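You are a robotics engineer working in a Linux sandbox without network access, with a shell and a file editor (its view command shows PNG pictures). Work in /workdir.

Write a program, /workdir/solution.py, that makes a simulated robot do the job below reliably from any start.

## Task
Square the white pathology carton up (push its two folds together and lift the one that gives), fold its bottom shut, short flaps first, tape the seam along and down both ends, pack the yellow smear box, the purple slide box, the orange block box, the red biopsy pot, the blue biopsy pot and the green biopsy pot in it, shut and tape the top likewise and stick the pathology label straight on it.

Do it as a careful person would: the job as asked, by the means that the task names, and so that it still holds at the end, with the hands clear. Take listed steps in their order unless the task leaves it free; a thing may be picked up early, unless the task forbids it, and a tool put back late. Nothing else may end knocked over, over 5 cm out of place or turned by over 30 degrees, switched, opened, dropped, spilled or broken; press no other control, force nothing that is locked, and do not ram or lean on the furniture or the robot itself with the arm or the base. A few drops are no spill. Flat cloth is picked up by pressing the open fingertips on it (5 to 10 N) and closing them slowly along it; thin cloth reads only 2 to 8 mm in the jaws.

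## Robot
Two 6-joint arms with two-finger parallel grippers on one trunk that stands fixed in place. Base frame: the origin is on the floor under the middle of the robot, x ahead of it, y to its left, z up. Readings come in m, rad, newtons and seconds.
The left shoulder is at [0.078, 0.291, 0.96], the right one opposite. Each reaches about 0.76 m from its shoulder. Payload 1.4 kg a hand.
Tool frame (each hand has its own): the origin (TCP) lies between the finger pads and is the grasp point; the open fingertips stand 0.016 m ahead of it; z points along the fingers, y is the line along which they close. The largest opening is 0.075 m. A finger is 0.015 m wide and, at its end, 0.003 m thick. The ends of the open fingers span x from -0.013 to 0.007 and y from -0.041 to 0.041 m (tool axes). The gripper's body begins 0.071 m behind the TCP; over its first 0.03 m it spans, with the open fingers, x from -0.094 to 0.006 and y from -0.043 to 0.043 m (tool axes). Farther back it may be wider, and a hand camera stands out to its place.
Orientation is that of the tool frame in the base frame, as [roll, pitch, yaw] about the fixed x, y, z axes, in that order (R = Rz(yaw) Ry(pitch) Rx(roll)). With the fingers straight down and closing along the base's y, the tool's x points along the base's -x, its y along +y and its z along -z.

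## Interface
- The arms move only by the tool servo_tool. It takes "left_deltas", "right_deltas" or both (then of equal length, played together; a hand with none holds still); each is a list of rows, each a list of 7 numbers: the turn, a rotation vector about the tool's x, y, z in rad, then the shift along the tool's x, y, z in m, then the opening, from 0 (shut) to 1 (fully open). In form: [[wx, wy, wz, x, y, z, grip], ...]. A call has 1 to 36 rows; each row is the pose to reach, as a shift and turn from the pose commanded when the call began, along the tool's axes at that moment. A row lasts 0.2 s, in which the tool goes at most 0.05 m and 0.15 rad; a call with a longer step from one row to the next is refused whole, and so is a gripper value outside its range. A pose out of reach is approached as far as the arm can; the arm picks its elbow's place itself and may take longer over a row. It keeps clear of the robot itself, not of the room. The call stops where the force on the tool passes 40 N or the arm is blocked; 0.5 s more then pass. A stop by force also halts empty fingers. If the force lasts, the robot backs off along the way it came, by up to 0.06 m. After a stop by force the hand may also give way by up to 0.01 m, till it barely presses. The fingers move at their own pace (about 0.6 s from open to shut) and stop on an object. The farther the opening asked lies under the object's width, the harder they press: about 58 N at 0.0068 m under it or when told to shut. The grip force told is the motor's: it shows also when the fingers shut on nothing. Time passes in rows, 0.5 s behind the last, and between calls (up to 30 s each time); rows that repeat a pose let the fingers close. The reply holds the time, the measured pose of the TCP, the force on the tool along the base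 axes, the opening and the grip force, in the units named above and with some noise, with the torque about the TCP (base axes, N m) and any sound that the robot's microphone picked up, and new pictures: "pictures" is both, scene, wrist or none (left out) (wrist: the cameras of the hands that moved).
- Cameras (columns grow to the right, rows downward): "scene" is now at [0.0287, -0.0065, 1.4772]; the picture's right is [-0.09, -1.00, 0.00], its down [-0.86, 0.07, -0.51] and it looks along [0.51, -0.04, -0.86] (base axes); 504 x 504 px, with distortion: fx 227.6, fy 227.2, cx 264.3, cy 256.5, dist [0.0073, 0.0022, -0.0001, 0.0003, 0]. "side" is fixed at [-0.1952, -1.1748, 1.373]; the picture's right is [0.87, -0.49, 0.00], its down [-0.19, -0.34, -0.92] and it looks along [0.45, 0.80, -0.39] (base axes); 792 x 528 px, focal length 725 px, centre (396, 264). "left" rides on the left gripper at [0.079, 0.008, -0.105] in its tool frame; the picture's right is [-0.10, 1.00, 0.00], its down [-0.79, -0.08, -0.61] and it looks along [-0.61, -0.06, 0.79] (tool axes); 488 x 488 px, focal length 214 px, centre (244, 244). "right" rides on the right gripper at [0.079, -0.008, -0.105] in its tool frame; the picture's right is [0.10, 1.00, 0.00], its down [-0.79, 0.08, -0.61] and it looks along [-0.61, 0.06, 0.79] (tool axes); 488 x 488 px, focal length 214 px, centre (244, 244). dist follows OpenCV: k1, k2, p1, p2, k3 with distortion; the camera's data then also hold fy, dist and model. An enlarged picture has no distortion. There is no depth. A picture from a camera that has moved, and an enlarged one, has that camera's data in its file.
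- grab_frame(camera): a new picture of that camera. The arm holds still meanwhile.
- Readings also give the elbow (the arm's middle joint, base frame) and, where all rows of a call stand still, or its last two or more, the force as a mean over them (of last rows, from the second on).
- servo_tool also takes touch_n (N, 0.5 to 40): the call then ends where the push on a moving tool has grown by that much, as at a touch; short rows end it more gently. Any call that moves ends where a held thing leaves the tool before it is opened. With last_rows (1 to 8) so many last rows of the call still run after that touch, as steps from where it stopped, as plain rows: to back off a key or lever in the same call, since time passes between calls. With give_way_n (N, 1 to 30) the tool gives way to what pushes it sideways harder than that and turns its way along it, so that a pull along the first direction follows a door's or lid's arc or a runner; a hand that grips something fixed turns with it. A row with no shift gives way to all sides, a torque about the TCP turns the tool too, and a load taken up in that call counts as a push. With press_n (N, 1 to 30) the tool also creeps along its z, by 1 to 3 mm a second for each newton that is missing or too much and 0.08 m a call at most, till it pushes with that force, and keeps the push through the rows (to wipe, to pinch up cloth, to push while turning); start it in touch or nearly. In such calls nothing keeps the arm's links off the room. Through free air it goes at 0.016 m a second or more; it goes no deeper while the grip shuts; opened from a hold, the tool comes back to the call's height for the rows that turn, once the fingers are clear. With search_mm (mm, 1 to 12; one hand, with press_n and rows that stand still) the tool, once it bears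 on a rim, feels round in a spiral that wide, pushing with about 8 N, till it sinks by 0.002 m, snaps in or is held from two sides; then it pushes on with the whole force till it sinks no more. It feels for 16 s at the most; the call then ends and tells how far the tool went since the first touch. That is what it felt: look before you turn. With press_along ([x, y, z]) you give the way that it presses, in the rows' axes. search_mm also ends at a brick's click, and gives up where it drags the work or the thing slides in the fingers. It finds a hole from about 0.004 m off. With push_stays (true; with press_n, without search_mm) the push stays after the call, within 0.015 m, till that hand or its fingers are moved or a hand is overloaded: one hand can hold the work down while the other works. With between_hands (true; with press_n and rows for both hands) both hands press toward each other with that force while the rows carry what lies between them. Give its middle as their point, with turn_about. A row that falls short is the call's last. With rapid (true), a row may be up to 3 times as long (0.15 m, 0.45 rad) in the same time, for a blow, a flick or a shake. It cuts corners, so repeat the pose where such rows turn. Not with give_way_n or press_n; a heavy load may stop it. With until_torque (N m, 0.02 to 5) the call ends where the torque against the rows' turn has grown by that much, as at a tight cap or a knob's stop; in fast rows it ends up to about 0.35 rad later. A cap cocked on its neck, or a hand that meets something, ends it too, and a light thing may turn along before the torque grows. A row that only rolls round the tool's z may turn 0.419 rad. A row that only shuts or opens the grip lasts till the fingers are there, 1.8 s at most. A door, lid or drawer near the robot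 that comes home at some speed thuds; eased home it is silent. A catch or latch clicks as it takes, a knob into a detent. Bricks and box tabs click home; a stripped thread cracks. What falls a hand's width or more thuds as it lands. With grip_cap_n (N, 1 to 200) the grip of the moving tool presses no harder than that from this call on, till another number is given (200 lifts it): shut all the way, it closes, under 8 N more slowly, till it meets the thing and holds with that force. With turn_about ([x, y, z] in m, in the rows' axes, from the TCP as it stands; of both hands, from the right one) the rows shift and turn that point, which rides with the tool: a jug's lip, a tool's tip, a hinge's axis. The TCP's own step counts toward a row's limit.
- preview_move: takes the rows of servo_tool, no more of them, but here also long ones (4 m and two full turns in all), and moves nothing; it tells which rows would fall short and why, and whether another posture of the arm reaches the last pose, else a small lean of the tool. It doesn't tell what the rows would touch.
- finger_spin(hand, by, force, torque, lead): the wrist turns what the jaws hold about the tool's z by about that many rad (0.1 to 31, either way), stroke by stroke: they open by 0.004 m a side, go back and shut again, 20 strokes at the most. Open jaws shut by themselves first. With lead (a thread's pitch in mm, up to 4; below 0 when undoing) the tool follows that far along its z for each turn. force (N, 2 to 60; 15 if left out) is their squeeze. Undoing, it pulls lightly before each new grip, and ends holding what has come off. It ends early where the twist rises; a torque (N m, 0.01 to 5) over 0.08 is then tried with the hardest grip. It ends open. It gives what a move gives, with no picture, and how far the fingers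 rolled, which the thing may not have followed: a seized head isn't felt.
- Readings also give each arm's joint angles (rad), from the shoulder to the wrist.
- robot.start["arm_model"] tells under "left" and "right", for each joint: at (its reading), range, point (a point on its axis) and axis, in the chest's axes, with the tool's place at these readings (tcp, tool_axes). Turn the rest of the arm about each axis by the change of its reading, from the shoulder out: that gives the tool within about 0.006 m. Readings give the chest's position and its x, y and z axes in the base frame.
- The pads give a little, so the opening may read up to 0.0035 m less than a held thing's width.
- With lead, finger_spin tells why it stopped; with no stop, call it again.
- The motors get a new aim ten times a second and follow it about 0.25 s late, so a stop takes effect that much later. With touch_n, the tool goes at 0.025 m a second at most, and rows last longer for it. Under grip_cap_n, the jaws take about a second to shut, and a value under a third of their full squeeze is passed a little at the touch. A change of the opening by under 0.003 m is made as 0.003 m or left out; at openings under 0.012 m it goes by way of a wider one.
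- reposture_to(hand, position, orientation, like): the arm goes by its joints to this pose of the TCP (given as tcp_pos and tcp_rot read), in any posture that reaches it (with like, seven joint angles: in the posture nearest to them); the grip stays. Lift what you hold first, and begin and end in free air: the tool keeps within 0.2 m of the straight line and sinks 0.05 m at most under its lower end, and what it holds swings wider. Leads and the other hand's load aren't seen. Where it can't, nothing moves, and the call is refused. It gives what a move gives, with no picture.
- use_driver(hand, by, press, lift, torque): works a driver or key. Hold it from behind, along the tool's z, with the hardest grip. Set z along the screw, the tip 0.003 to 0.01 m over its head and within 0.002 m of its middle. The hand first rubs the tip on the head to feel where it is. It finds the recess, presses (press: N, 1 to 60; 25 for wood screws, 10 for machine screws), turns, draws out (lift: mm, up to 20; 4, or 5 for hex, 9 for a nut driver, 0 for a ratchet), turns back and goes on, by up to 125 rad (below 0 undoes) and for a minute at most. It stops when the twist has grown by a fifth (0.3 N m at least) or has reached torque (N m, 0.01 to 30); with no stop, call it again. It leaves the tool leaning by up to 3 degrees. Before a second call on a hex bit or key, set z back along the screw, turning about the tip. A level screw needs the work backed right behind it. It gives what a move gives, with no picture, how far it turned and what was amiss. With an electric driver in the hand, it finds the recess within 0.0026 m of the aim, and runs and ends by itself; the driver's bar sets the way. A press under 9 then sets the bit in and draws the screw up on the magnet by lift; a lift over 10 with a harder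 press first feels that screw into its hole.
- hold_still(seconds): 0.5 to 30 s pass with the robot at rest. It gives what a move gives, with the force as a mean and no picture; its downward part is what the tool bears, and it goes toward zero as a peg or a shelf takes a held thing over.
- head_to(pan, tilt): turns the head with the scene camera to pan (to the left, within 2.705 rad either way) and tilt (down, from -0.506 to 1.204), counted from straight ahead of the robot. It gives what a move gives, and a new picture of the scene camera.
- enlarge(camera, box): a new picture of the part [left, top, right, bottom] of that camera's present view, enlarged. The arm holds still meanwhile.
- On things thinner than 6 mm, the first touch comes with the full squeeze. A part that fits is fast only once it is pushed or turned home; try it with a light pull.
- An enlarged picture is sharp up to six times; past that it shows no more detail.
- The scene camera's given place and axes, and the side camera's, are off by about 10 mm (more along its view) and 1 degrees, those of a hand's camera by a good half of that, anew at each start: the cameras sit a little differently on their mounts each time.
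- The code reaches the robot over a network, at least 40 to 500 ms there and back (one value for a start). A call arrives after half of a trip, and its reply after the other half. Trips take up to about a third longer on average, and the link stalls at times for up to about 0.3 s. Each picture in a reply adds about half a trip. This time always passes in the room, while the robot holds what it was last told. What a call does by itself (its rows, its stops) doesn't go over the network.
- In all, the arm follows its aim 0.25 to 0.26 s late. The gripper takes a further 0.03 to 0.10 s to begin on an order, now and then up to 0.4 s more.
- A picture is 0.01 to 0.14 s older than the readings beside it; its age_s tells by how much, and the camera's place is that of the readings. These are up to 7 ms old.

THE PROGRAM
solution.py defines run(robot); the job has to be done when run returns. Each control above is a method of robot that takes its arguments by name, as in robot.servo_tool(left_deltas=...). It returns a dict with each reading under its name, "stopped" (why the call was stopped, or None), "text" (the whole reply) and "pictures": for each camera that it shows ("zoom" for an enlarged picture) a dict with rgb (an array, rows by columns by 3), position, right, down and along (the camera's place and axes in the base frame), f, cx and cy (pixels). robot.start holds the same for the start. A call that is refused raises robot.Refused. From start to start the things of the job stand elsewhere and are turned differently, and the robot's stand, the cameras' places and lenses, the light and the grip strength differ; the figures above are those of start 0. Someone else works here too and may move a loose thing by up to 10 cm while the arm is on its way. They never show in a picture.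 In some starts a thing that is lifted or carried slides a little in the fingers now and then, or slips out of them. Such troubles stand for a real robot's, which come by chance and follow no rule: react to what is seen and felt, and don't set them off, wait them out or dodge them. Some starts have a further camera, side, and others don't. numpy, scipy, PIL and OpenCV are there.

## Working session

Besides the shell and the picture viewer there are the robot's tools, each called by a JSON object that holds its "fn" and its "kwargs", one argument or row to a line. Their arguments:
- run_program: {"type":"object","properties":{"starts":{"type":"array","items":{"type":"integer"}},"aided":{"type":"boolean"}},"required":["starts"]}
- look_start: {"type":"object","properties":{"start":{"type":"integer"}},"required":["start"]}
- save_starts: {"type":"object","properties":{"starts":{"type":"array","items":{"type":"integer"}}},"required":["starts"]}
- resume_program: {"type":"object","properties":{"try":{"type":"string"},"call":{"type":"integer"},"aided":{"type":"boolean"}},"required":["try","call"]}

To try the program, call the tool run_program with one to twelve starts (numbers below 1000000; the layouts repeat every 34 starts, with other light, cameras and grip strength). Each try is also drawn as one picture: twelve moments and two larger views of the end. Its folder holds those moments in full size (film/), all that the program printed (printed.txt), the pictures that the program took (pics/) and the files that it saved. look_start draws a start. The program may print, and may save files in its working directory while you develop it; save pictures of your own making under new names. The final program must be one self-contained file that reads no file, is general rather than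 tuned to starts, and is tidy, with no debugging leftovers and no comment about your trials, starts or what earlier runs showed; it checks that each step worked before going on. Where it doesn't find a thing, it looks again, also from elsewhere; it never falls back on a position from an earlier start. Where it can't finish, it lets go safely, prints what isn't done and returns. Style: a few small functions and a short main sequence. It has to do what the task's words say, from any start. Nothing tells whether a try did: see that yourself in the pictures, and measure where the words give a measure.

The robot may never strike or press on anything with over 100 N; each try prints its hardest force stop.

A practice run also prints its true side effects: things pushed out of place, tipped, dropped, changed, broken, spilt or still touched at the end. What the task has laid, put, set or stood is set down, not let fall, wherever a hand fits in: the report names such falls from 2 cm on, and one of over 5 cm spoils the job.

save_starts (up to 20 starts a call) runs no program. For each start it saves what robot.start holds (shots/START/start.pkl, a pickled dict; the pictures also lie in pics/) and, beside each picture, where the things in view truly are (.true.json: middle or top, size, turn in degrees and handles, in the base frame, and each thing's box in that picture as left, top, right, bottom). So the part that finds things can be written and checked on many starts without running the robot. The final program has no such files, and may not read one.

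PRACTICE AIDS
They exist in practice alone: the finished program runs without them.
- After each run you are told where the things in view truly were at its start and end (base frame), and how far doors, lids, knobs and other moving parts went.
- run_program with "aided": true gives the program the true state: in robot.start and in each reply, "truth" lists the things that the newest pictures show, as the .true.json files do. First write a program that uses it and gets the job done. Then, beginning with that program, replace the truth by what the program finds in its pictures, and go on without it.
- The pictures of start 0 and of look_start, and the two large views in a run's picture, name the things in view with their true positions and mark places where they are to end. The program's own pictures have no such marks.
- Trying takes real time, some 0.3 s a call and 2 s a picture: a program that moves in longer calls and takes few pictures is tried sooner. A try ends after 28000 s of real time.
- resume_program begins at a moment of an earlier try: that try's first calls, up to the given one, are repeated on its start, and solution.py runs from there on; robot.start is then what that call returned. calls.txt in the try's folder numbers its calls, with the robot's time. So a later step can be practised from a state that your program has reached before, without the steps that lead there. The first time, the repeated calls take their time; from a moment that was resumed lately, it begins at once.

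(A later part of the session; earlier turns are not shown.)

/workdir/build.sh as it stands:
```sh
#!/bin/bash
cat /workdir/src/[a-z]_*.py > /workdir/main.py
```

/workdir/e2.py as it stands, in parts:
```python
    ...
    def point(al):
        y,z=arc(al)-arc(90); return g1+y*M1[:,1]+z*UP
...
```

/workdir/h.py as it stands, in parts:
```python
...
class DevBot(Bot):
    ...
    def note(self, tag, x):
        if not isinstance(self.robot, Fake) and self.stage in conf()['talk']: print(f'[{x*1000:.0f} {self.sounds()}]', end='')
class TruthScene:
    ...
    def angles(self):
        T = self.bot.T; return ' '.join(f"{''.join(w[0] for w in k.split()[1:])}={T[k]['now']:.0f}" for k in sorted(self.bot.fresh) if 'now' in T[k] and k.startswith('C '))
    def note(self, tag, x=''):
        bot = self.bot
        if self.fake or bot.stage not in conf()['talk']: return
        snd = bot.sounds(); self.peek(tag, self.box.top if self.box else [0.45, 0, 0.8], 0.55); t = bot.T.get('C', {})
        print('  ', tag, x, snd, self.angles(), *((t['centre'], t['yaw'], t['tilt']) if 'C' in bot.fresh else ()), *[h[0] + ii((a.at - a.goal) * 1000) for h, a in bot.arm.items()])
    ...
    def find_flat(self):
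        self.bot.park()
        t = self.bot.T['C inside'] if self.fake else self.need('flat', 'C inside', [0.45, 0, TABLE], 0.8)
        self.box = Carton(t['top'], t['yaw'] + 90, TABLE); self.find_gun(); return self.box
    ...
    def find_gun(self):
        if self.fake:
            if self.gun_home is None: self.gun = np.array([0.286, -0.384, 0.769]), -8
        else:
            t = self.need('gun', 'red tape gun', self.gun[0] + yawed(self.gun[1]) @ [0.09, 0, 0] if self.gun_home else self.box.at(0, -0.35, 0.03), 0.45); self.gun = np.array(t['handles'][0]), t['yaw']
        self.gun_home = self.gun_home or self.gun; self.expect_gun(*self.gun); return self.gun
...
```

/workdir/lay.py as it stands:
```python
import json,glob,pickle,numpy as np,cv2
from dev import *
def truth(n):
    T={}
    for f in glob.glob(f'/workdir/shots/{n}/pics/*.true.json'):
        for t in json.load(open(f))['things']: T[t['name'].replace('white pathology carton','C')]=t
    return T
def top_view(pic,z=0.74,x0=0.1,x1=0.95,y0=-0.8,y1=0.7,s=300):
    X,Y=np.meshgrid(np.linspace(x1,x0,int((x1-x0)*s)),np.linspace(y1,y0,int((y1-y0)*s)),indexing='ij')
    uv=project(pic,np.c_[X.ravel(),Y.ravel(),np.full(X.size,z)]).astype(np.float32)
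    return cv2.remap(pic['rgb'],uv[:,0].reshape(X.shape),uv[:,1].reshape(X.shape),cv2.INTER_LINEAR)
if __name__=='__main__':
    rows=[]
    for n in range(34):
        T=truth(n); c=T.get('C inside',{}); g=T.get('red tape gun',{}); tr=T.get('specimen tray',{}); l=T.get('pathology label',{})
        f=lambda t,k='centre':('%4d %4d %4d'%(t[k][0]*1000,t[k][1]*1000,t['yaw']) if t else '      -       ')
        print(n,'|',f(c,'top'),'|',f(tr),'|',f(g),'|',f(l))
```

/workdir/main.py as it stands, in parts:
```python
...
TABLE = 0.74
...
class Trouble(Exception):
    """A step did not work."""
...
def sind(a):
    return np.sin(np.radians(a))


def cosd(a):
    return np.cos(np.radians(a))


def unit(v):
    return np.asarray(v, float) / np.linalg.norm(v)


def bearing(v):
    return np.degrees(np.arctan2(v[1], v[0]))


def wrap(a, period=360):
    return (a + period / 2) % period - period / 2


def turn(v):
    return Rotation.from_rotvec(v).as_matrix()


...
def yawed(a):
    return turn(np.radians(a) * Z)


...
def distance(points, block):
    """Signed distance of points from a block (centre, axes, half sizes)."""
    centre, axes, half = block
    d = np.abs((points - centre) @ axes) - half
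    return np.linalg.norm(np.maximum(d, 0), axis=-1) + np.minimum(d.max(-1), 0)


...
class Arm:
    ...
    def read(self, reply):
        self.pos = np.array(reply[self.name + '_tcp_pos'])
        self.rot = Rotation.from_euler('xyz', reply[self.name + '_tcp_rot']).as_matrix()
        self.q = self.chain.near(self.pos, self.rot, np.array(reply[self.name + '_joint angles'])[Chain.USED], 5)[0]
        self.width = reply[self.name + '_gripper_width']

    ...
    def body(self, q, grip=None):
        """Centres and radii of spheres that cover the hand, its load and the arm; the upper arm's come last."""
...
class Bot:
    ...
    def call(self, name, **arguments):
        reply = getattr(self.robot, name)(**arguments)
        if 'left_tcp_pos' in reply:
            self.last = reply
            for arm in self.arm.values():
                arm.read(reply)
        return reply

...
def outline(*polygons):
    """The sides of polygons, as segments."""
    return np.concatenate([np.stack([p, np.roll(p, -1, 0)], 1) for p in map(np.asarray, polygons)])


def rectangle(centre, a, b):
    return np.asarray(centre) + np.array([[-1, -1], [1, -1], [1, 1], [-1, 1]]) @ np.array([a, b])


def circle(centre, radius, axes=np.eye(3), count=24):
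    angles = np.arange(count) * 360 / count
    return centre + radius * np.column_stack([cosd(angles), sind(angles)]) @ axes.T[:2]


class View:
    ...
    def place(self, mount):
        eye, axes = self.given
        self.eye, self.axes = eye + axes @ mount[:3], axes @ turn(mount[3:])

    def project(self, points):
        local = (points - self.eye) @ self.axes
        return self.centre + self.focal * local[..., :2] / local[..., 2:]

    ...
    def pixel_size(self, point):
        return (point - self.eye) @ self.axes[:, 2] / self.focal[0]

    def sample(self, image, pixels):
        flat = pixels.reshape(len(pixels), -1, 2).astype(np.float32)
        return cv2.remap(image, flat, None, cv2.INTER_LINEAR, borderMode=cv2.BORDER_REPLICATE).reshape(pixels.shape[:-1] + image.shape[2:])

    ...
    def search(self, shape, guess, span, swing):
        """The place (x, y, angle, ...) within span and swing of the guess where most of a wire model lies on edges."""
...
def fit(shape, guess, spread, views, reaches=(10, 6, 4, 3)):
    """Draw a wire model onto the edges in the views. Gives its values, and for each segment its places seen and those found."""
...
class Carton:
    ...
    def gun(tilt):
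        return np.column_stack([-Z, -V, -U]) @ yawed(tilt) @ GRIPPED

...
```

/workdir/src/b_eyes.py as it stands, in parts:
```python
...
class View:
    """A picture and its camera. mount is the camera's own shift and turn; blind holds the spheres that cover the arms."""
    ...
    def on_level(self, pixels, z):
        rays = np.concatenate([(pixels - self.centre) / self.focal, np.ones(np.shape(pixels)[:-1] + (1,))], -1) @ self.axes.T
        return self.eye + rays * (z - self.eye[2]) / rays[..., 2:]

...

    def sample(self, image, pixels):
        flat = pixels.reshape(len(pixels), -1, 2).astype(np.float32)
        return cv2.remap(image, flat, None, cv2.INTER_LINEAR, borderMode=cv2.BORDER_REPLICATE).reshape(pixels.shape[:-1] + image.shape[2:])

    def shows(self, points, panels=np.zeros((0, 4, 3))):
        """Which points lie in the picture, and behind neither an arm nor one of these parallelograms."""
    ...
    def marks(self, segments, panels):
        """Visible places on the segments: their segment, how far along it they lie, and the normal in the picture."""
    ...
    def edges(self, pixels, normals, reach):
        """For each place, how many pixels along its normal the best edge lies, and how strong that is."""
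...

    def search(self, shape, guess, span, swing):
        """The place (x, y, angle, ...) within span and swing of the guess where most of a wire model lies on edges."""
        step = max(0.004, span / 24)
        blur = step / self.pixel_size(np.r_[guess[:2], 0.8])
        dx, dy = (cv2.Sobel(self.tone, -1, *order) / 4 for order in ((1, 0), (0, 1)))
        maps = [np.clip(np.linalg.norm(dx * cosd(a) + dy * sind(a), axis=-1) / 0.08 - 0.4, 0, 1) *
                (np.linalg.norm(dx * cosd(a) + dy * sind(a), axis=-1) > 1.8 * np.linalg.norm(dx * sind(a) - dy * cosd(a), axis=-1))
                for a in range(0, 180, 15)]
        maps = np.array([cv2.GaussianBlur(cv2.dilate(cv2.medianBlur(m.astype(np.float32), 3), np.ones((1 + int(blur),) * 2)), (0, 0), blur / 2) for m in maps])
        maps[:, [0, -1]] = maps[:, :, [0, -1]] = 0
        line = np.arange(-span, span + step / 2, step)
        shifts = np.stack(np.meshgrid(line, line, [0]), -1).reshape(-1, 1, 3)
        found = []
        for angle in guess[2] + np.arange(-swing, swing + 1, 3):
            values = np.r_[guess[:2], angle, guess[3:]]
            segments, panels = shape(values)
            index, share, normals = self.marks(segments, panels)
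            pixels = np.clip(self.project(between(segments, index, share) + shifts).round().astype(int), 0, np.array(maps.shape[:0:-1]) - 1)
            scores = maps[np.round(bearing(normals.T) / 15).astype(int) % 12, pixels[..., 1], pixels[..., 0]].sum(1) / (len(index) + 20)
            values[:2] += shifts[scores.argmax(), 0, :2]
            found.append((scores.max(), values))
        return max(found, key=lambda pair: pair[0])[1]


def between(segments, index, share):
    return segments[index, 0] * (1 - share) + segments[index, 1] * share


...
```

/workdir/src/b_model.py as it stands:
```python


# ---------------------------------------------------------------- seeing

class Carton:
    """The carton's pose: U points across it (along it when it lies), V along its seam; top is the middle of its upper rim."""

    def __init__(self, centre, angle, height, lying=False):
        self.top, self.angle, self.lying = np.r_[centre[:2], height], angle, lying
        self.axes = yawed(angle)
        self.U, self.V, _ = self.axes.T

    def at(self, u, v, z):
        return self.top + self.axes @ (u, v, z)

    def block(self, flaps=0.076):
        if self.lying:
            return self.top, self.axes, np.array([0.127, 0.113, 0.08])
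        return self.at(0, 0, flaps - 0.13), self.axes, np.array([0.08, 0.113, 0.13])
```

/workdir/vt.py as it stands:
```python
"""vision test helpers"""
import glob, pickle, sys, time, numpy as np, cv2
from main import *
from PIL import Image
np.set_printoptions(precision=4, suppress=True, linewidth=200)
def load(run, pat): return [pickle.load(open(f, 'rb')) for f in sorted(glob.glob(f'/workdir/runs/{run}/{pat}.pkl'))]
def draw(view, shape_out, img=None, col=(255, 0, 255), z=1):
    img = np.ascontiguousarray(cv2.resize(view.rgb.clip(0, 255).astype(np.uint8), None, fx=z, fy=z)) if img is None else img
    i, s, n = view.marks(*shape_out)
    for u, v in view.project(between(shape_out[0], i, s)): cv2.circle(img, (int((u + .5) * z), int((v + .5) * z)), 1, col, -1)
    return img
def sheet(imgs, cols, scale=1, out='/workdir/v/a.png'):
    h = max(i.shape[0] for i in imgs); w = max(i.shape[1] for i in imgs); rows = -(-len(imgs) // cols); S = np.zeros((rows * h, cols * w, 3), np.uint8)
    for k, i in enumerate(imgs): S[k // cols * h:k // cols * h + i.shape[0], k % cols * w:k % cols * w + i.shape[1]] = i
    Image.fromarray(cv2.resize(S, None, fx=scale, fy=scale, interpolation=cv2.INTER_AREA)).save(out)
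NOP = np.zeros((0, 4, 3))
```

```bash
cd /workdir
cat > t2.py <<'E'
from vt import *
import lay
def hsv(c): return cv2.cvtColor(np.float32([[c]])/255,cv2.COLOR_RGB2HSV)[0,0]
for s in (1,22):
    for d in load(f'078_start{s}','p0[3-6]*'):
        H=cv2.cvtColor(d['pic']['rgb'].astype(np.float32)/255,cv2.COLOR_RGB2HSV); m=(H[...,0]>120)&(H[...,0]<175)&(H[...,1]>.12)&(H[...,2]>.35); print(np.median(d['pic']['rgb'][m],0),end=' ')
    print()
rows=[]
for n in range(34):
    st=pickle.load(open(f'shots/{n}/start.pkl','rb')); im=st['pictures']['scene']['rgb']; H=cv2.cvtColor(im.astype(np.float32)/255,cv2.COLOR_RGB2HSV); m=(H[...,0]>110)&(H[...,0]<175)&(H[...,1]>.1)&(H[...,2]>.35); m[:150]=0; c=np.median(im[m],0); rows.append(np.r_[c,hsv(c)])
rows=np.array(rows); print(rows.min(0),rows.mean(0),rows.max(0),sep='\n'); print([k for k in st if k!='pictures'])
T=lay.truth(31); print(T['label feeder'],T['specimen tray'],T['red tape gun'],sep='\n')
for s in (1,17,22):
  d=load(f'078_start{s}','p05*')[0]; v=View(d['pic'],np.zeros(6)); H=cv2.cvtColor(v.rgb/255,cv2.COLOR_RGB2HSV)
  for k,t in d['truth'].items():
    if k.endswith(('pot','box')) and 'box' in t:
        l,u,r,b=t['box']; P=H[max(u,0):b,max(l,0):r].reshape(-1,3); P=P[P[:,1]>.42]; h=(P[:,0]+30)%360-30; print(k[:3],np.percentile(h,[5,50,95]).round(),np.percentile(P[:,1],[20,50]).round(2),end=' ')
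  print()
E
python t2.py
```

```text
[122. 153. 146.] [127. 159. 150.] [121. 152. 144.] [126. 156. 148.] 
[125. 150. 139.] [128. 154. 142.] [125. 150. 139.] [123. 148. 137.] 
[104.    137.    132.    113.684   0.125   0.537]
[137.441 168.265 156.559 155.404   0.184   0.66 ]
[167.    198.    189.    174.857   0.241   0.776]
['stopped', 'text', 'time', 'left_tcp_pos', 'left_tcp_rot', 'left_force', 'left_ft_torque', 'left_gripper_width', 'left_grip_force', 'left_joint angles', 'left_elbow', 'right_tcp_pos', 'right_tcp_rot', 'right_force', 'right_ft_torque', 'right_gripper_width', 'right_grip_force', 'right_joint angles', 'right_elbow', 'chest position', 'chest axes', 'head pan, tilt', 'arm_model']Traceback (most recent call last):
  File "/workdir/t2.py", line 12, in <module>
    T=lay.truth(31); print(T['label feeder'],T['specimen tray'],T['red tape gun'],sep='\n')
                           ~^^^^^^^^^^^^^^^^
KeyError: 'label feeder'
```

```bash
cd /workdir; cat > t2.py <<'E'
from vt import *
T=load('078_start22','p06*')[0]['truth']; print(T['label feeder'],T['specimen tray'],T['red tape gun'],sep='\n')
for s in (1,17,22):
  d=load(f'078_start{s}','p05*')[0]; v=View(d['pic'],np.zeros(6)); H=cv2.cvtColor(v.rgb/255,cv2.COLOR_RGB2HSV)
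  for k,t in d['truth'].items():
    if k.endswith(('pot','box')) and 'box' in t:
        l,u,r,b=t['box']; P=H[max(u,0):b,max(l,0):r].reshape(-1,3); P=P[P[:,1]>.42]; h=(P[:,0]+30)%360-30; print(k[:3],np.percentile(h,[5,50,95]).round(),np.percentile(P[:,1],[20,50]).round(2),end=' ')
  print()
# gun and feeder, rectified in their own frames
def plat_mount(s):
    views=[View(d['pic'],np.zeros(6)) for d in load(f'078_start{s}','p0[0-3]*')]
    def plat(x):
        for v in views: v.place(x)
        return outline(rectangle([0.0426,0,0.854],[0.1216,0,0],[0,0.4354,0])),NOP
    return fit(plat,np.zeros(6),[.02]*3+[.03]*3,views,(20,14,8,5,3,3))[0]
imgs=[]
d=load('078_start22','p06*')[0]; v=View(d['pic'],plat_mount(22)); g=T['red tape gun']
X,Y=np.meshgrid(np.arange(-0.1,0.28,0.0005),np.arange(0.1,-0.09,-0.0005))
for z in (0.784,0.797):
    P=np.r_[g['handles'][0][:2],z]+np.stack([X,Y,0*X],-1)@yawed(g['yaw']).T; im=v.sample(v.rgb,v.project(P)).astype(np.uint8).copy()
    for x in np.arange(-0.1,0.28,0.05): im[:,int((x+.1)/.0005)]=255
    for y in (-0.05,0,0.05): im[int((.1-y)/.0005)]=255
    imgs.append(im)
f=T['pathology label']
for z in (0.815,):
    P=np.r_[f['centre'][:2],z]+np.stack([X-0.1,Y,0*X],-1)@yawed(f['yaw']+90).T; im=v.sample(v.rgb,v.project(P)).astype(np.uint8).copy()
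    for x in np.arange(-0.1,0.28,0.05): im[:,int((x+.1)/.0005)]=255
    for y in (-0.05,0,0.05): im[int((.1-y)/.0005)]=255
    imgs.append(im)
sheet(imgs,2)
E
python t2.py
```

```text
{'name': 'label feeder', 'centre': [0.489, -0.529, 0.777], 'size': [0.12, 0.118, 0.075], 'yaw': -91.0, 'tilt': 0, 'foot_top_z': [0.74, 0.815]}
{'name': 'specimen tray', 'centre': [0.422, 0.312, 0.746], 'size': [0.2, 0.28, 0.012], 'yaw': -18.0, 'tilt': 0, 'foot_top_z': [0.74, 0.752]}
{'name': 'red tape gun', 'centre': [0.431, -0.35, 0.769], 'size': [0.307, 0.125, 0.058], 'yaw': -15.0, 'tilt': 0, 'foot_top_z': [0.74, 0.798], 'handles': [[0.336, -0.342, 0.769]]}
```

View /workdir/v/a.png

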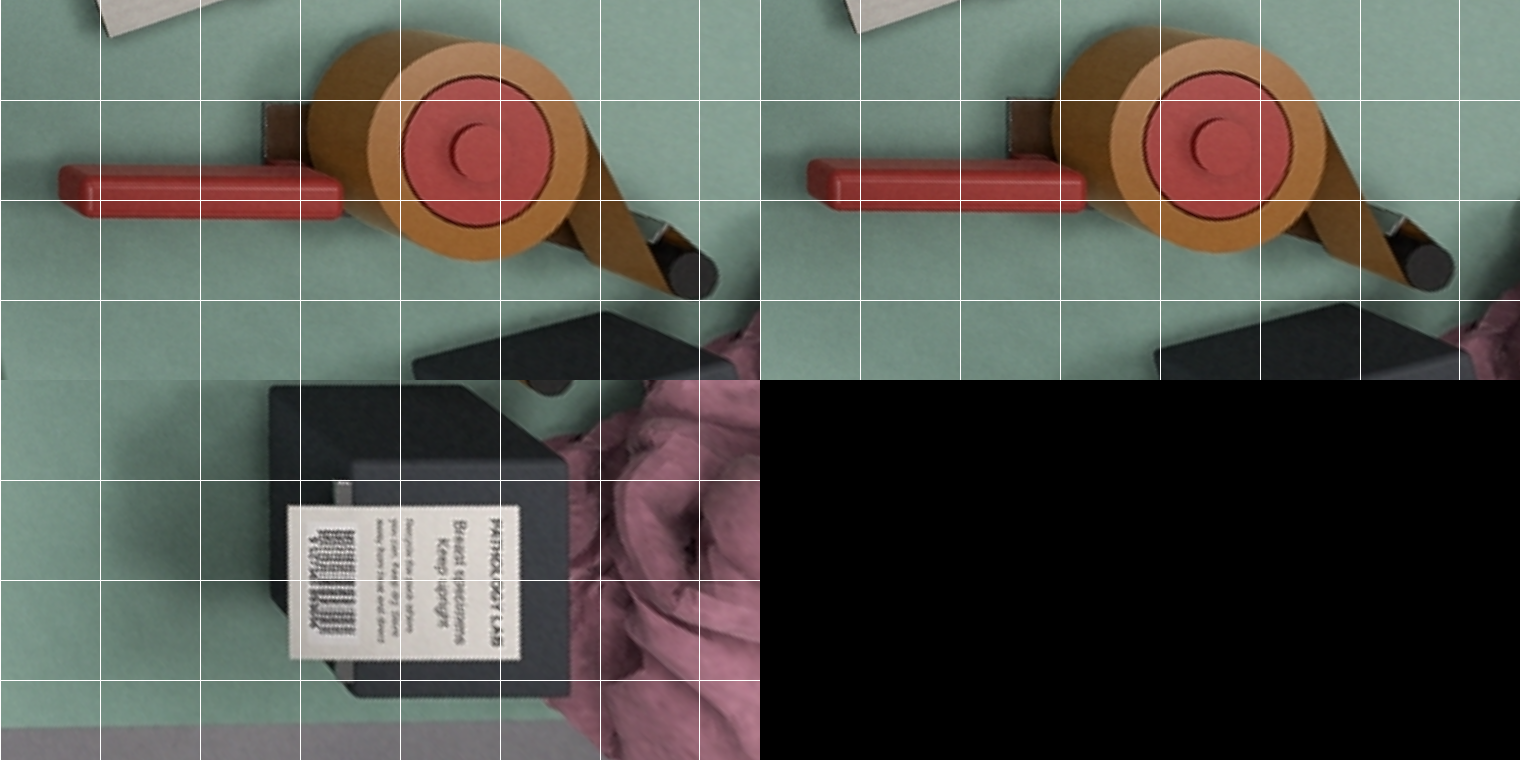

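```bash
cd /workdir; rm src/b_model.py; cat > src/b_scene.py <<'E'


# ---------------------------------------------------------------- the things

NO_PANELS = np.zeros((0, 4, 3))
FAR, LEFT, NEAR, RIGHT = range(4)
UPTURNED, UPRIGHT, LYING = TABLE + 0.177, TABLE + 0.1025, TABLE + 0.0765
ITEMS = {'yellow smear box': (50, (0.08, 0.04, 0.022)), 'purple slide box': (270, (0.082, 0.034, 0.03)),
         'orange block box': (23, (0.062, 0.046, 0.034)), 'red biopsy pot': (0, (0.042, 0.042, 0.042)),
         'blue biopsy pot': (218, (0.042, 0.042, 0.042)), 'green biopsy pot': (138, (0.042, 0.042, 0.042))}


class Pose:
    """A place with level axes U and V, turned by angle."""

    def __init__(self, centre, angle, height):
        self.top, self.angle = np.r_[centre[:2], height], angle
        self.axes = yawed(angle)
        self.U, self.V, _ = self.axes.T

    @property
    def values(self):
        return np.r_[self.top[:2], self.angle]

    def at(self, u, v, z):
        return self.top + self.axes @ (u, v, z)

    def moved(self, u, v, z=0, angle=0):
        return Pose(self.at(u, v, 0), self.angle + angle, self.top[2] + z)

    def off(self, other):
        return np.linalg.norm(self.top - other.top) + 0.002 * abs(wrap(self.angle - other.angle))

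    def block(self, u, v, low, high):
        return self.at(0, 0, (low + high) / 2), self.axes, np.array([u, v, (high - low) / 2])

    def spread(self, points):
        return self.top + np.asarray(points) @ self.axes.T


def placed(values, height, segments, panels=NO_PANELS):
    pose = Pose(values, values[2], height)
    return pose.spread(segments), pose.spread(panels)


def flat_wire(values):
    """The flat carton: U runs from its bottom flaps to its top flaps, V along its walls; last come the two slots."""
    slots = [[(0.055 * s, 0.035 + v, 0), (0.1265 * s, 0.035 + v, 0)] for s in (-1, 1) for v in (-0.003, 0.003)]
    return placed(values, TABLE + 0.009, np.vstack([outline(rectangle((0, 0, 0), (0.1265, 0, 0), (0, 0.183, 0))), slots]))


def carton_wire(values, height):
    """The squared carton, from its rim's middle (its body's when it lies, open end to the robot), skew and four flap angles."""
    skew, flaps = values[3], values[4:]
    rim = rectangle((0, 0, 0), 0.0765 * np.array([cosd(skew), sind(skew), 0]), (0, 0.1115, 0))[[1, 2, 3, 0]]
    drop = (0.177 if height == LYING else height - TABLE) * Z
    panels = []
    for a, b, angle in zip(rim, np.roll(rim, -1, 0), flaps):
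        run = unit(b - a)
        out = 0.076 * (cosd(angle) * Z + sind(angle) * np.cross(Z, run))
        panels += [[a + 0.003 * run, a + 0.003 * run + out, b - 0.003 * run + out, b - 0.003 * run], [a, a - drop, b - drop, b]]
    panels = np.array(panels)
    if height == LYING:
        panels = (panels + 0.0505 * Z) @ turn([0, np.pi / 2, 0])
    return placed(values, height, outline(*panels), panels)


def item_wire(values, size):
    if size[0] == size[1]:
        return placed(values, TABLE + 0.004 + size[2], outline(circle(0, size[0] / 2, count=16)))
    top = rectangle((0, 0, 0), (size[0] / 2, 0, 0), (0, size[1] / 2, 0))
    panels = np.array([top] + [[a, b, b - size[2] * Z, a - size[2] * Z] for a, b in outline(top)])
    return placed(values, TABLE + 0.004 + size[2], outline(*panels), panels)


def gun_wire(values):
    """The tape gun, from the middle of its handle: U points to the roller, and the roll is on the side of V."""
    rings = [circle(np.array([0.128, 0.026, 0.028]), r) for r in (0.054, 0.037)] + [circle(np.array([0.235, -0.034, 0.028]), 0.012, count=8)]
    return placed(values, TABLE + 0.029, outline(rectangle((0.007, 0, 0.013), (0.0645, 0, 0), (0, 0.0105, 0)), *rings))


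def label_wire(values):
    """The label, whose free end points against U, and the top of its feeder."""
    label = rectangle((0, 0, 0), (0.057, 0, 0), (0, 0.038, 0))
    return placed(values, TABLE + 0.075, np.vstack([outline(label), outline(rectangle((0.029, 0, 0), (0.055, 0, 0), (0, 0.059, 0)))[:3]]))


def hued(rgb, hue, within=14, least=0.42):
    h, s, v = np.moveaxis(cv2.cvtColor(rgb.reshape(1, -1, 3) / 255, cv2.COLOR_RGB2HSV).reshape(rgb.shape), -1, 0)
    return (np.abs(wrap(h - hue)) < within) & (s > least) & (v > 0.18)


def pale(rgb):
    """Pixels of the carton's colour."""
    return (rgb.min(-1) > 0.84 * rgb.max(-1)) & (rgb[..., 0] > 0.94 * rgb[..., 1]) & (rgb.max(-1) > 95)


class Scene:
    """What the head camera shows, and where the things were last seen."""
    CELL = 0.004
    GRID = np.stack(np.meshgrid(np.arange(0.1, 1.0, CELL), np.arange(-0.85, 0.85, CELL), [0], indexing='ij'), -1)[:, :, 0]

    def __init__(self, bot):
        self.bot, self.mount, self.gains = bot, np.zeros(6), np.ones(3)
        self.box = self.gun = self.label = None
        self.items = {}

    def view(self, picture):
        blind = np.vstack([np.column_stack(arm.body(arm.q)) + [0, 0, 0, 0.01] for arm in self.bot.arm.values()])
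        return View(dict(picture, rgb=picture['rgb'] * self.gains), self.mount, blind)

    def look(self, point, size, pan=None):
        """An enlarged picture of so many metres round a point."""
        way = np.asarray(point) - [0, 0, 1.48]
        tilt = min(1.2, np.arctan2(-way[2], np.hypot(*way[:2]) - 0.03))
        whole = self.view(self.bot.call('head_to', pan=float(np.radians(bearing(way)) if pan is None else pan), tilt=float(tilt))['pictures']['scene'])
        half = min(size / 2 / whole.pixel_size(point), len(whole.rgb) / 2 - 1)
        middle = np.clip(whole.project(np.array(point)), half, len(whole.rgb) - half)
        box = np.r_[middle - half, middle + half].astype(int).tolist()
        return self.view(self.bot.call('enlarge', camera='scene', box=box)['pictures']['zoom'])

    def plan(self, view, z):
        return view.sample(view.rgb, view.project(self.GRID + z * Z))

    def cells(self, points):
        return np.round((points[..., :2] - self.GRID[0, 0, :2]) / self.CELL).astype(np.int32)

    def room(self, points):
        """How far points on the table lie from its edge and from the things that stay where they are."""
        i, j = np.moveaxis(np.clip(self.cells(points), 0, np.array(self.free.shape) - 1), -1, 0)
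        return self.free[i, j]

    def calibrate(self):
        """Find how the head camera sits on its mount from the outline of the robot's own platform, and its colour cast."""
        views = [self.look([0.1, y, 0.85], 0.9, pan) for y, pan in ((0.25, 1.3), (-0.25, -1.3), (0, 0))]

        def platform(mount):
            for view in views:
                view.place(mount)
            return outline(rectangle((0.0426, 0, 0.854), (0.1216, 0, 0), (0, 0.4354, 0))), NO_PANELS

        self.mount, seen, found = fit(platform, np.zeros(6), [0.02] * 3 + [0.03] * 3, views, (24, 16, 10, 6, 3, 3))
        if found.sum() < 0.5 * seen.sum():
            raise Trouble('the head camera cannot be calibrated')
        middle = self.plan(views[-1], TABLE)[70:150, 100:320]
        self.gains = np.array([137, 168, 157]) / np.median(middle[hued(middle, 145, 45, 0.09)], 0)

    def locate(self, name, wire, guess, size, spread=(), needed=0.6, reach=((0.03, 9), (0.13, 45))):
        """Fit a wire model near its guessed place, or farther off in a wider picture."""
        for span, swing in reach:
            view = self.look(np.r_[guess[:2], wire(guess)[0][..., 2].mean()], size + 2 * span)
            values, seen, found = fit(wire, view.search(wire, guess, span, swing), [0.01, 0.01, 4, *spread], [view], (7, 4, 3))
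            self.note(name, view, wire, values, seen, found)
            if found.sum() > needed * (seen.sum() + 3):
                return values, view
        raise Trouble(f'the {name} is not seen')

    def blobs(self, mask, size):
        """The middles of the patches that fill a square of this size best."""
        fill = cv2.blur((mask & self.table).astype(np.float32), (round(size / self.CELL) | 1,) * 2)
        fill = cv2.GaussianBlur(fill, (0, 0), 1.5)
        for _ in range(3):
            middle = self.GRID.reshape(-1, 3)[fill.argmax()]
            if fill.max() > 0.2:
                yield middle
            fill[np.linalg.norm(self.GRID - middle, axis=-1) < size + 0.03] = 0

    def first(self, name, tries):
        for attempt in tries:
            try:
                return attempt()
            except Trouble:
                pass
        raise Trouble(f'the {name} is not seen')

    def survey(self):
        """Find the table and everything on it."""
        view = self.look([0.45, 0, TABLE], 1.5)
        plan = self.plan(view, TABLE)
        green = cv2.morphologyEx((hued(plan, 155, 28, 0.1) & ~hued(plan, 155, 28, 0.4)).astype(np.uint8), cv2.MORPH_OPEN, np.ones((3, 3)))
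        parts = cv2.connectedComponents(green)[1]
        green = parts == 1 + np.bincount(parts.ravel())[1:].argmax()
        self.table = cv2.fillConvexPoly(np.zeros(green.shape, np.uint8), cv2.convexHull(cv2.findNonZero(green.astype(np.uint8))), 1) > 0
        white = next(self.blobs(pale(plan) & (self.GRID[..., 0] < 0.75), 0.25), np.array([0.45, 0, 0]))
        self.box = Pose(view.search(flat_wire, np.r_[white[:2], 0], 0.08, 90), 0, TABLE)
        self.find_flat(view)
        self.find_gun(view)
        self.home = self.gun
        self.find_label(view)
        for name in ITEMS:
            self.find_item(name, view)
E
cat > t3.py <<'E'
from vt import *
import main
def plat_mount(s):
    views=[View(d['pic'],np.zeros(6)) for d in load(f'078_start{s}','p0[0-3]*')]
    def plat(x):
        for v in views: v.place(x)
        return outline(rectangle([0.0426,0,0.854],[0.1216,0,0],[0,0.4354,0])),NOP
    return fit(plat,np.zeros(6),[.02]*3+[.03]*3,views,(20,14,8,5,3,3))[0]
if __name__=='__main__':
  imgs=[]
  for s in (1,5,12,17,22,27):
    sc=Scene(None); m=plat_mount(s); D=load(f'078_start{s}','p0[3-6]*'); v=View(D[0]['pic'],m)
    mid=sc.plan(v,TABLE)[70:150,100:320]; g=np.array([137,168,157])/np.median(mid[hued(mid,145,45,0.09)],0)
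    v=View(dict(D[0]['pic'],rgb=D[0]['pic']['rgb']*g),m); P=sc.plan(v,TABLE); im=P.clip(0,255).astype(np.uint8); M=np.zeros_like(im)
    M[hued(P,155,28,0.1)&~hued(P,155,28,0.4)]=(0,70,0); M[pale(P)]=200
    for k,(h,_) in ITEMS.items(): M[hued(P,h,22 if h>100 else 11)]=cv2.cvtColor(np.float32([[[h,1,1]]]),cv2.COLOR_HSV2RGB)[0,0]*255
    imgs+=[im[::-1,::-1],M[::-1,::-1]]
  sheet(imgs,4,1)
E
./build.sh; python t3.py
```

```text
(no output)
```

View /workdir/v/a.png

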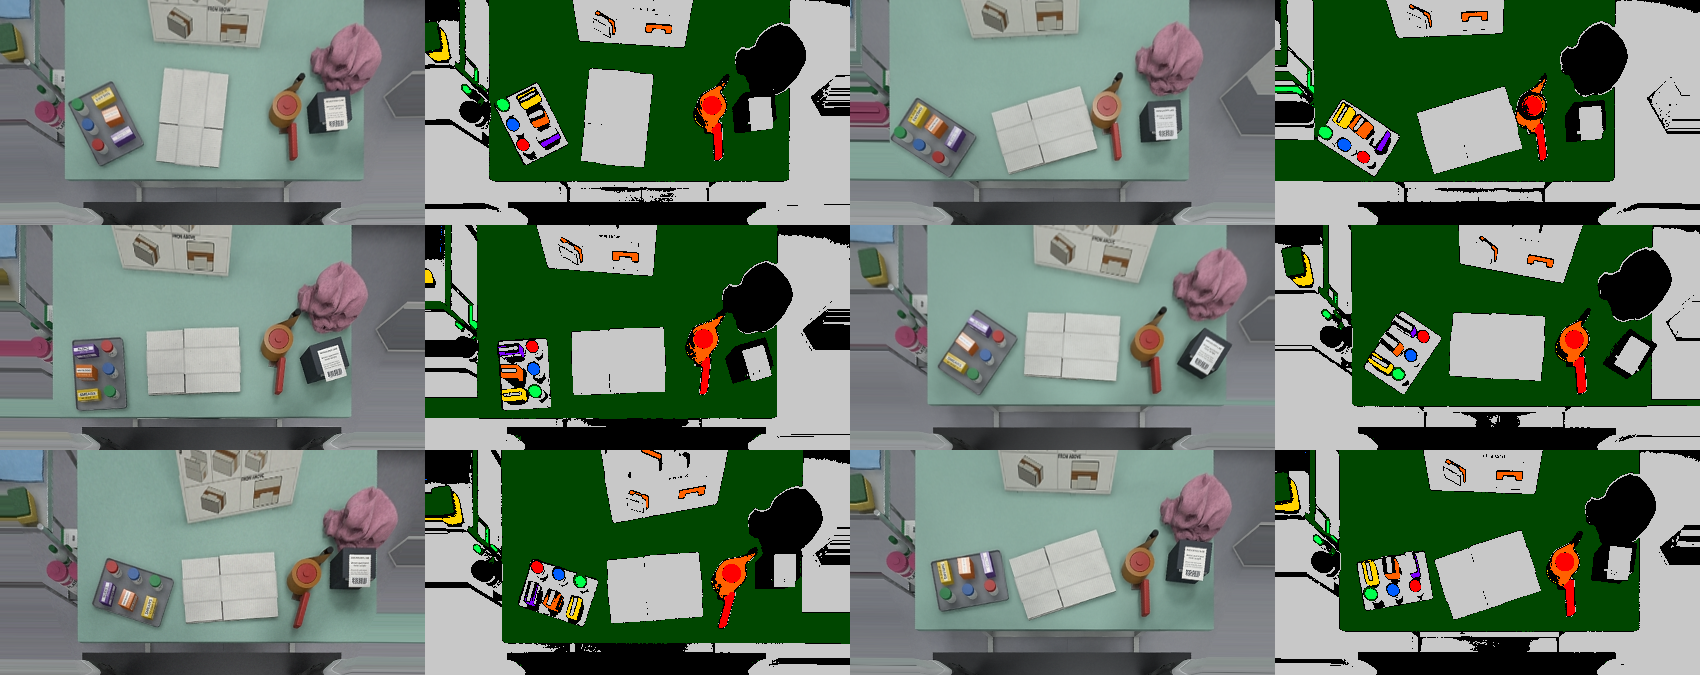

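```bash
cd /workdir; python - <<'P'
s=open('src/b_scene.py').read()
a=s.index('    def locate(self')
s=s[:a]+'''    def patches(self, mask, size):
        """The middles of the patches on the table that fill a square of this size best."""
        fill = cv2.blur((mask & self.table).astype(np.float32), (round(size / self.CELL) | 1,) * 2)
        fill = cv2.GaussianBlur(fill, (0, 0), 1.5)
        for _ in range(3):
            middle = self.GRID.reshape(-1, 3)[fill.argmax()]
            if fill.max() > 0.15:
                yield middle[:2]
            fill[np.linalg.norm(self.GRID - middle, axis=-1) < size + 0.03] = 0

    def locate(self, name, wire, size, last, hints, proves, spread=()):
        """Fit a wire model where the thing was last; else at the hints from a wide picture, then again with the hands aside."""
        def guesses():
            if last is not None:
                yield last
            for pan in (0, 0.5):
                view = self.look([0.45, 0, TABLE], 1.6, pan)
                for hint in hints(view):
                    yield view.search(wire, *hint)
                self.bot.stand_aside()

        for guess in guesses():
            view = self.look(wire(guess)[0].mean((0, 1)), size)
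            values, seen, found = fit(wire, view.search(wire, guess, 0.028, 9), [0.01, 0.01, 4, *spread], [view], (7, 4, 3))
            self.note(name, view, wire, values, seen, found)
            values = proves(view, values, found.sum() / (seen.sum() + 4))
            if values is not None:
                return values
        raise Trouble(f'the {name} is not seen')

    def find_flat(self):
        def hints(view):
            plan = self.plan(view, TABLE)
            return [(np.r_[p, 0], 0.06, 90) for p in self.patches(pale(plan) & (plan.max(-1) > 140) & self.near, 0.25)]

        def proves(view, values, share):
            ways = [values, values + [0, 0, 180]]
            slots = [view.sample(view.tone, view.project(flat_wire(way)[0][4:].reshape(2, 4, 3).mean(1))).sum() for way in ways]
            return ways[np.argmin(slots)] if share > 0.65 else None

        values = self.locate('flat carton', flat_wire, 0.55, self.box and self.box.values, hints, proves)
        self.box = Pose(values, wrap(values[2]), TABLE)
        self.bot.things['carton'] = self.box.block(0.127, 0.186, 0, 0.012)
        return self.box

    def find_box(self, *flaps):
        """The squared carton, with its skew and the angles of its flaps, which are expected as given."""
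        height = self.box.top[2]
        guess = np.r_[self.box.values, 0, flaps]

        def wire(values):
            return carton_wire(values, height)

        def proves(view, values, share):
            for k in range(4):
                tried = np.arange(-18, 110, 3)
                scores = [view.support(*wire(np.r_[values[:4 + k], a, values[5 + k:]]), slice(8 * k, 8 * k + 3)) for a in tried]
                values[4 + k] = tried[np.argmax((np.array(scores) + 3) * (1 + np.exp(-((tried - flaps[k]) / 12) ** 2)))]
            values, seen, found = fit(wire, values, [0.005, 0.005, 2, 3, 3, 3, 3, 3], [view], (4, 3))
            self.note('carton', view, wire, values, seen, found)
            return values if found.sum() > 0.6 * (seen.sum() + 10) else None

        values = self.locate('carton', wire, 0.46, guess, lambda view: [(guess, 0.13, 45)], proves, (4, 8, 8, 8, 8))
        self.box = Pose(values, values[2], height)
        self.box.skew, self.box.flaps = values[3], values[4:]
        tall = 0.076 * cosd(min(values[4:]))
        self.bot.things['carton'] = self.box.block(*((0.127, 0.113, -0.08, 0.08) if height == LYING else (0.08, 0.113, -0.18, tall + 0.004)))
        return self.box

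    def find_gun(self):
        def hints(view):
            hubs = self.patches(hued(self.plan(view, TABLE + 0.057), 0), 0.06)
            return [(np.r_[hub - (yawed(a) @ [0.128, 0.026, 0])[:2], a], 0.05, 24) for hub in list(hubs)[:1]
                    for a in [max(range(-180, 180, 6), key=lambda a: self.coloured(view, Pose(hub, a, TABLE + 0.04).moved(-0.12, -0.026), 0.06, 0.008, 0))]]

        def proves(view, values, share):
            return values if share > 0.6 and self.coloured(view, Pose(values, values[2], TABLE + 0.042), 0.05, 0.006, 0) > 0.4 else None

        values = self.locate('tape gun', gun_wire, 0.42, self.gun and self.gun.values, hints, proves)
        self.expect_gun(Pose(values, values[2], TABLE + 0.029))
        return self.gun

    def expect_gun(self, gun):
        self.gun = gun
        self.bot.things['gun'] = gun.moved(0.16, 0.016).block(0.088, 0.063, -0.03, 0.03)
        self.bot.things['handle'] = gun.block(0.07, 0.011, -0.03, 0.015)

    def find_label(self):
        def hints(view):
            return [(np.r_[p, 0], 0.08, 180) for p in self.patches(self.plan(view, TABLE + 0.06).max(-1) < 80, 0.15)]

        values = self.locate('label', label_wire, 0.26, self.label and self.label.values, hints, lambda view, values, share: values if share > 0.65 else None)
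        self.label = Pose(values, values[2], TABLE + 0.075)
        self.bot.things['feeder'] = self.label.moved(0.025, 0).block(0.06, 0.06, -0.075, 0)
        return self.label

    def find_item(self, name):
        hue, size = ITEMS[name]
        top, last = TABLE + 0.004 + size[2], self.items.get(name)

        def hints(view):
            mask = hued(self.plan(view, top), hue, 11 + hue / 20) & self.near
            mask &= distance(self.GRID + top * Z, self.bot.things['gun']) > 0.03
            return [(np.r_[p, 0], 0.024, 90 * (size[0] > size[1])) for p in self.patches(mask, size[1] + 0.01)]

        def proves(view, values, share):
            return values if share > 0.55 and self.coloured(view, Pose(values, values[2], top), 0.4 * size[0], 0.45 * size[1], hue) > 0.3 else None

        values = self.locate(name, lambda values: item_wire(values, size), 0.2, last and last.values, hints, proves)
        item = self.items[name] = Pose(values, values[2], top)
        self.bot.things[name] = item.block(size[0] / 2, size[1] / 2, -size[2], 0)
        return item

    def coloured(self, view, pose, u, v, hue):
        """How much of what shows of a level rectangle has this hue."""
        points = pose.spread(np.stack(np.meshgrid(np.linspace(-u, u, 9), np.linspace(-v, v, 9), [0]), -1).reshape(-1, 3))
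        seen = view.shows(points)
        return hued(view.sample(view.rgb, view.project(points)), hue, 11 + hue / 20)[seen].sum() / (seen.sum() + 4)

    def survey(self):
        """Find the table, the things of the job, and what else stands on it."""
        view = self.look([0.45, 0, TABLE], 1.8, 0)
        plan = self.plan(view, TABLE)
        green = cv2.morphologyEx((hued(plan, 155, 28, 0.1) & ~hued(plan, 155, 28, 0.4)).astype(np.uint8), cv2.MORPH_OPEN, np.ones((3, 3)))
        parts = cv2.connectedComponents(green)[1]
        green = (parts == 1 + np.bincount(parts.ravel())[1:].argmax()).astype(np.uint8)
        self.table = cv2.fillConvexPoly(np.zeros_like(green), cv2.convexHull(cv2.findNonZero(green)), 1) > 0
        self.near = self.GRID[..., 0] < 0.72
        self.find_flat()
        self.home = self.find_gun()
        self.find_label()
        for name in ITEMS:
            self.find_item(name)
        for name in ('carton', 'gun', 'handle'):
            centre, axes, half = self.bot.things[name]
            corners = centre + (np.array(list(np.ndindex(2, 2, 2))) * 2 - 1) * (half + 0.012) @ axes.T
            cv2.fillConvexPoly(green, cv2.convexHull(self.cells(view.on_level(view.project(corners), TABLE))[:, ::-1].copy()), 1)
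        self.free = self.CELL * cv2.distanceTransform(cv2.morphologyEx(green, cv2.MORPH_CLOSE, np.ones((3, 3))) | ~self.table, cv2.DIST_L2, 5)
        self.inside = self.CELL * cv2.distanceTransform(self.table.astype(np.uint8), cv2.DIST_L2, 5)
'''
s=s.replace('''        return view.sample(view.rgb, view.project(self.GRID + z * Z))
''','''        """The picture as seen from above, for things of this height."""
        return view.sample(view.rgb, view.project(self.GRID + z * Z), cv2.BORDER_CONSTANT)
''')
open('src/b_scene.py','w').write(s)
s=open('src/b_eyes.py').read()
s=s.replace("def sample(self, image, pixels):","def sample(self, image, pixels, border=cv2.BORDER_REPLICATE):").replace("borderMode=cv2.BORDER_REPLICATE","borderMode=border")
s=s.replace('''    def search(self''','''    def support(self, segments, panels, part):
        """How many places on a part of a wire model lie on clear edges, less half of those that do not."""
        index, share, normals = self.marks(segments[part], panels)
        if not len(index):
            return 0
        strength = self.edges(self.project(between(segments[part], index, share)), normals, 2)[1]
        return (np.clip(strength / 0.15, 0, 1.2) - 0.2).sum()

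    def search(self''')
open('src/b_eyes.py','w').write(s)
P
cat > t4.py <<'E'
from t3 import *
class B: 
    things={}
    def stand_aside(self): pass
class Off(Scene):
    def __init__(s,pics,mount): Scene.__init__(s,B()); s.pics=pics; s.mount=mount; s.imgs=[]; s.looks=0; s.log=[]
    def look(s,point,size,pan=None):
        s.looks+=1; best=None
        for d in s.pics:
            v=View(dict(d['pic'],rgb=d['pic']['rgb']*s.gains),s.mount); m=v.pixel_size(np.array(point))*504; u=v.project(np.array(point))
            c=abs(np.log(m/size))+3*max(0,np.abs(u-252).max()-170)/100
            if best is None or c<best[0]: best=c,v
        return best[1]
    def note(s,name,view,wire,values,seen,found): s.imgs.append(draw(view,wire(values))); s.log.append(f'{name[:3]}{found.sum()/seen.sum():.2f}')
if __name__=='__main__':
  imgs=[]
  for n in (1,5,12,17,22,27):
    D=load(f'078_start{n}','p0[3-6]*'); T={}
    for d in D: T.update(d['truth'])
    sc=Off(D,plat_mount(n)); mid=sc.plan(sc.look([.45,0,.74],1.5),TABLE)[70:150,100:320]; sc.gains=np.array([137,168,157])/np.median(mid[hued(mid,145,45,0.09)],0)
    t=time.time(); sc.survey(); print(n,round(time.time()-t,1),sc.looks,*sc.log)
    c=T['C']; P=Pose(c['centre'],c['yaw']+90,0).moved(0,-0.075); out=[('flat',sc.box,P.top,P.angle,360),('lab',sc.label,T['pathology label']['centre'],T['pathology label']['yaw']+90,360)]
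    if 'red tape gun' in T: out.append(('gun',sc.gun,T['red tape gun']['handles'][0],T['red tape gun']['yaw'],360))
    out+=[(k[:3],p,T[k]['centre'],T[k]['yaw'] if 'box' in k else p.angle,180) for k,p in sc.items.items()]
    print('   ',*[f"{k} {((p.top[:2]-c[:2])*1000).round().astype(int)} {wrap(p.angle-a,per):.0f}" for k,p,c,a,per in out])
    imgs.append(np.dstack([(sc.free*2500).clip(0,255),sc.table*60,sc.table*0]).astype(np.uint8)[::-1,::-1])
  sheet(imgs,3,1)
E
./build.sh; python t4.py
```

```text
Traceback (most recent call last):
  File "/workdir/t4.py", line 21, in <module>
    t=time.time(); sc.survey(); print(n,round(time.time()-t,1),sc.looks,*sc.log)
                   ~~~~~~~~~^^
  File "/workdir/main.py", line 801, in survey
    self.find_item(name)
    ~~~~~~~~~~~~~~^^^^^^
  File "/workdir/main.py", line 777, in find_item
    values = self.locate(name, lambda values: item_wire(values, size), 0.2, last and last.values, hints, proves)
  File "/workdir/main.py", line 697, in locate
    raise Trouble(f'the {name} is not seen')
main.Trouble: the purple slide box is not seen
```

```bash
cd /workdir; sed -i 's/    t=time.time(); sc.survey(); print/    t=time.time()\n    try: sc.survey()\n    except Trouble as e: print(e,sc.log); sheet(sc.imgs[-3:],3,1); sys.exit()\n    print/' t4.py; python t4.py
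```

```text
the purple slide box is not seen ['fla0.87', 'tap0.96', 'lab1.00', 'yel1.00', 'pur1.00', 'pur1.00']
```

```bash
cd /workdir; sed -i 's/0.4 \* size\[0\], 0.45 \* size\[1\], hue) > 0.3/0.45 * size[0], 0.45 * size[1], hue) > 0.15/; s/hue, 11 + hue \/ 20)\[seen\]/hue, 11 + hue \/ 20, 0.36)[seen]/' src/b_scene.py; ./build.sh; python t4.py
```

```text
the purple slide box is not seen ['fla0.87', 'tap0.96', 'lab1.00', 'yel1.00', 'pur1.00', 'pur1.00']
```

```bash
cd /workdir; python - <<'P'
from t4 import *
import matplotlib
P
cat > t5.py <<'E'
from t4 import *
imgs=[]
for n in (1,12,22):
    D=load(f'078_start{n}','p05*'); v=View(D[0]['pic'],plat_mount(n)); T=D[0]['truth']
    for k,(hue,size) in ITEMS.items():
        p=Pose(T[k]['centre'],T[k]['yaw'],TABLE+.004+size[2]); P=p.spread(np.stack(np.meshgrid(np.linspace(-.05,.05,200),np.linspace(.04,-.04,160),[0]),-1)[:,:,0]); im=v.sample(v.rgb,v.project(P)); imgs.append(im.astype(np.uint8))
        H=cv2.cvtColor(im[50:110,50:150]/255,cv2.COLOR_RGB2HSV).reshape(-1,3); H=H[H[:,1]>.25]; print(k[:3],np.median(H,0).round(2),end=' ')
    print()
sheet(imgs,6,1)
E
python t5.py
```

```text
yel [50.1   0.41  0.78] pur [nan nan nan] ora [nan nan nan] red [0.72 0.57 0.55] blu [217.49   0.54   0.58] gre [141.87   0.49   0.5 ] 
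yel [50.9   0.77  0.67] pur [257.99   0.33   0.6 ] ora [23.56  0.58  0.7 ] red [1.43 0.51 0.63] blu [218.07   0.52   0.58] gre [141.22   0.53   0.48] 
yel [45.87  0.7   0.73] pur [268.35   0.28   0.56] ora [19.63  0.43  0.79] red [1.33 0.55 0.65] blu [219.15   0.49   0.58] gre [136.78   0.5    0.49] Traceback (most recent call last):
  File "<stdin>", line 2, in <module>
ModuleNotFoundError: No module named 'matplotlib'
numpy/_core/fromnumeric.py:3860: RuntimeWarning: Mean of empty slice.
  return _methods._mean(a, axis=axis, dtype=dtype,
numpy/_core/_methods.py:136: RuntimeWarning: invalid value encountered in divide
  ret = um.true_divide(
```

View /workdir/v/a.png

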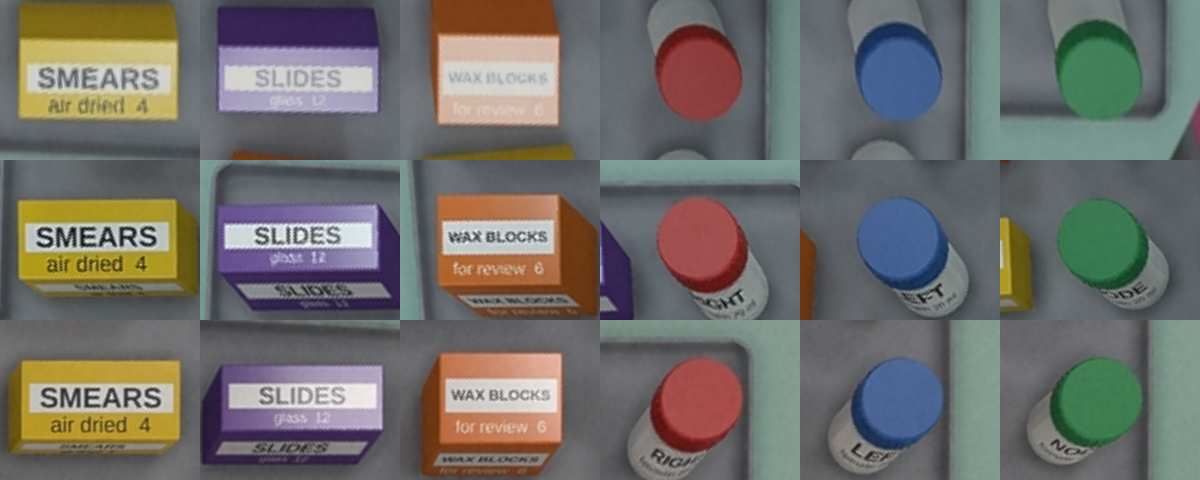

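```bash
cd /workdir; python - <<'P'
s=open('src/b_scene.py').read()
s=s.replace("hue, 11 + hue / 20, 0.36)[seen]","hue, 11 + hue / 20, 0.35 if hue in (0, 138) else 0.12)[seen]")
s=s.replace("mask = hued(self.plan(view, top), hue, 11 + hue / 20) & self.near","mask = hued(self.plan(view, top), hue, 11 + hue / 20, 0.35 if hue in (0, 138) else 0.2) & self.near")
s=s.replace("0.45 * size[1], hue) > 0.15","0.45 * size[1], hue) > 0.25")
open('src/b_scene.py','w').write(s)
P
./build.sh; python t4.py
```

```text
1 5.8 21 fla0.87 tap0.96 lab1.00 yel1.00 pur1.00 ora0.97 red0.62 red1.00 blu1.00 gre0.94
    flat [ 3 -1] 0 lab [ 1 -1] 1 yel [ 0 -1] -1 pur [ 1 -1] -1 ora [ 1 -1] 0 red [0 0] 0 blu [0 0] 0 gre [0 0] 0
5 5.2 20 fla0.83 tap0.97 lab1.00 yel0.97 pur1.00 ora0.97 red1.00 blu1.00 gre0.94
    flat [3 0] -0 lab [ 0 -1] -0 yel [1 0] -0 pur [1 0] -0 ora [0 0] -0 red [ 0 -1] 0 blu [0 0] 0 gre [0 0] 0
12 5.2 20 fla0.92 tap0.98 lab1.00 yel1.00 pur0.95 ora0.95 red1.00 blu1.00 gre1.00
    flat [1 1] 0 lab [0 1] 0 yel [0 2] -0 pur [1 2] 0 ora [0 1] 0 red [1 1] 0 blu [1 1] 0 gre [0 1] 0
17 5.6 21 fla0.93 tap0.90 lab1.00 yel0.95 pur0.97 ora1.00 red0.69 red1.00 blu1.00 gre1.00
    flat [1 0] 1 lab [0 0] -0 gun [1 0] 1 yel [ 0 -1] -1 pur [0 0] -1 ora [1 0] -1 red [-1  0] 0 blu [ 0 -2] 0 gre [ 0 -1] 0
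22 5.2 20 fla0.86 tap0.98 lab1.00 yel0.90 pur1.00 ora0.95 red1.00 blu1.00 gre1.00
    flat [4 0] -0 lab [ 1 -1] 1 gun [1 1] 0 yel [ 0 -1] 0 pur [2 1] 0 ora [1 1] 0 red [1 0] 0 blu [1 0] 0 gre [1 0] 0
the red biopsy pot is not seen ['fla0.85', 'tap0.91', 'lab1.00', 'yel0.94', 'pur0.97', 'ora0.95', 'red0.69', 'red0.67', 'red0.56', 'red0.69', 'red0.67', 'red0.56']
```

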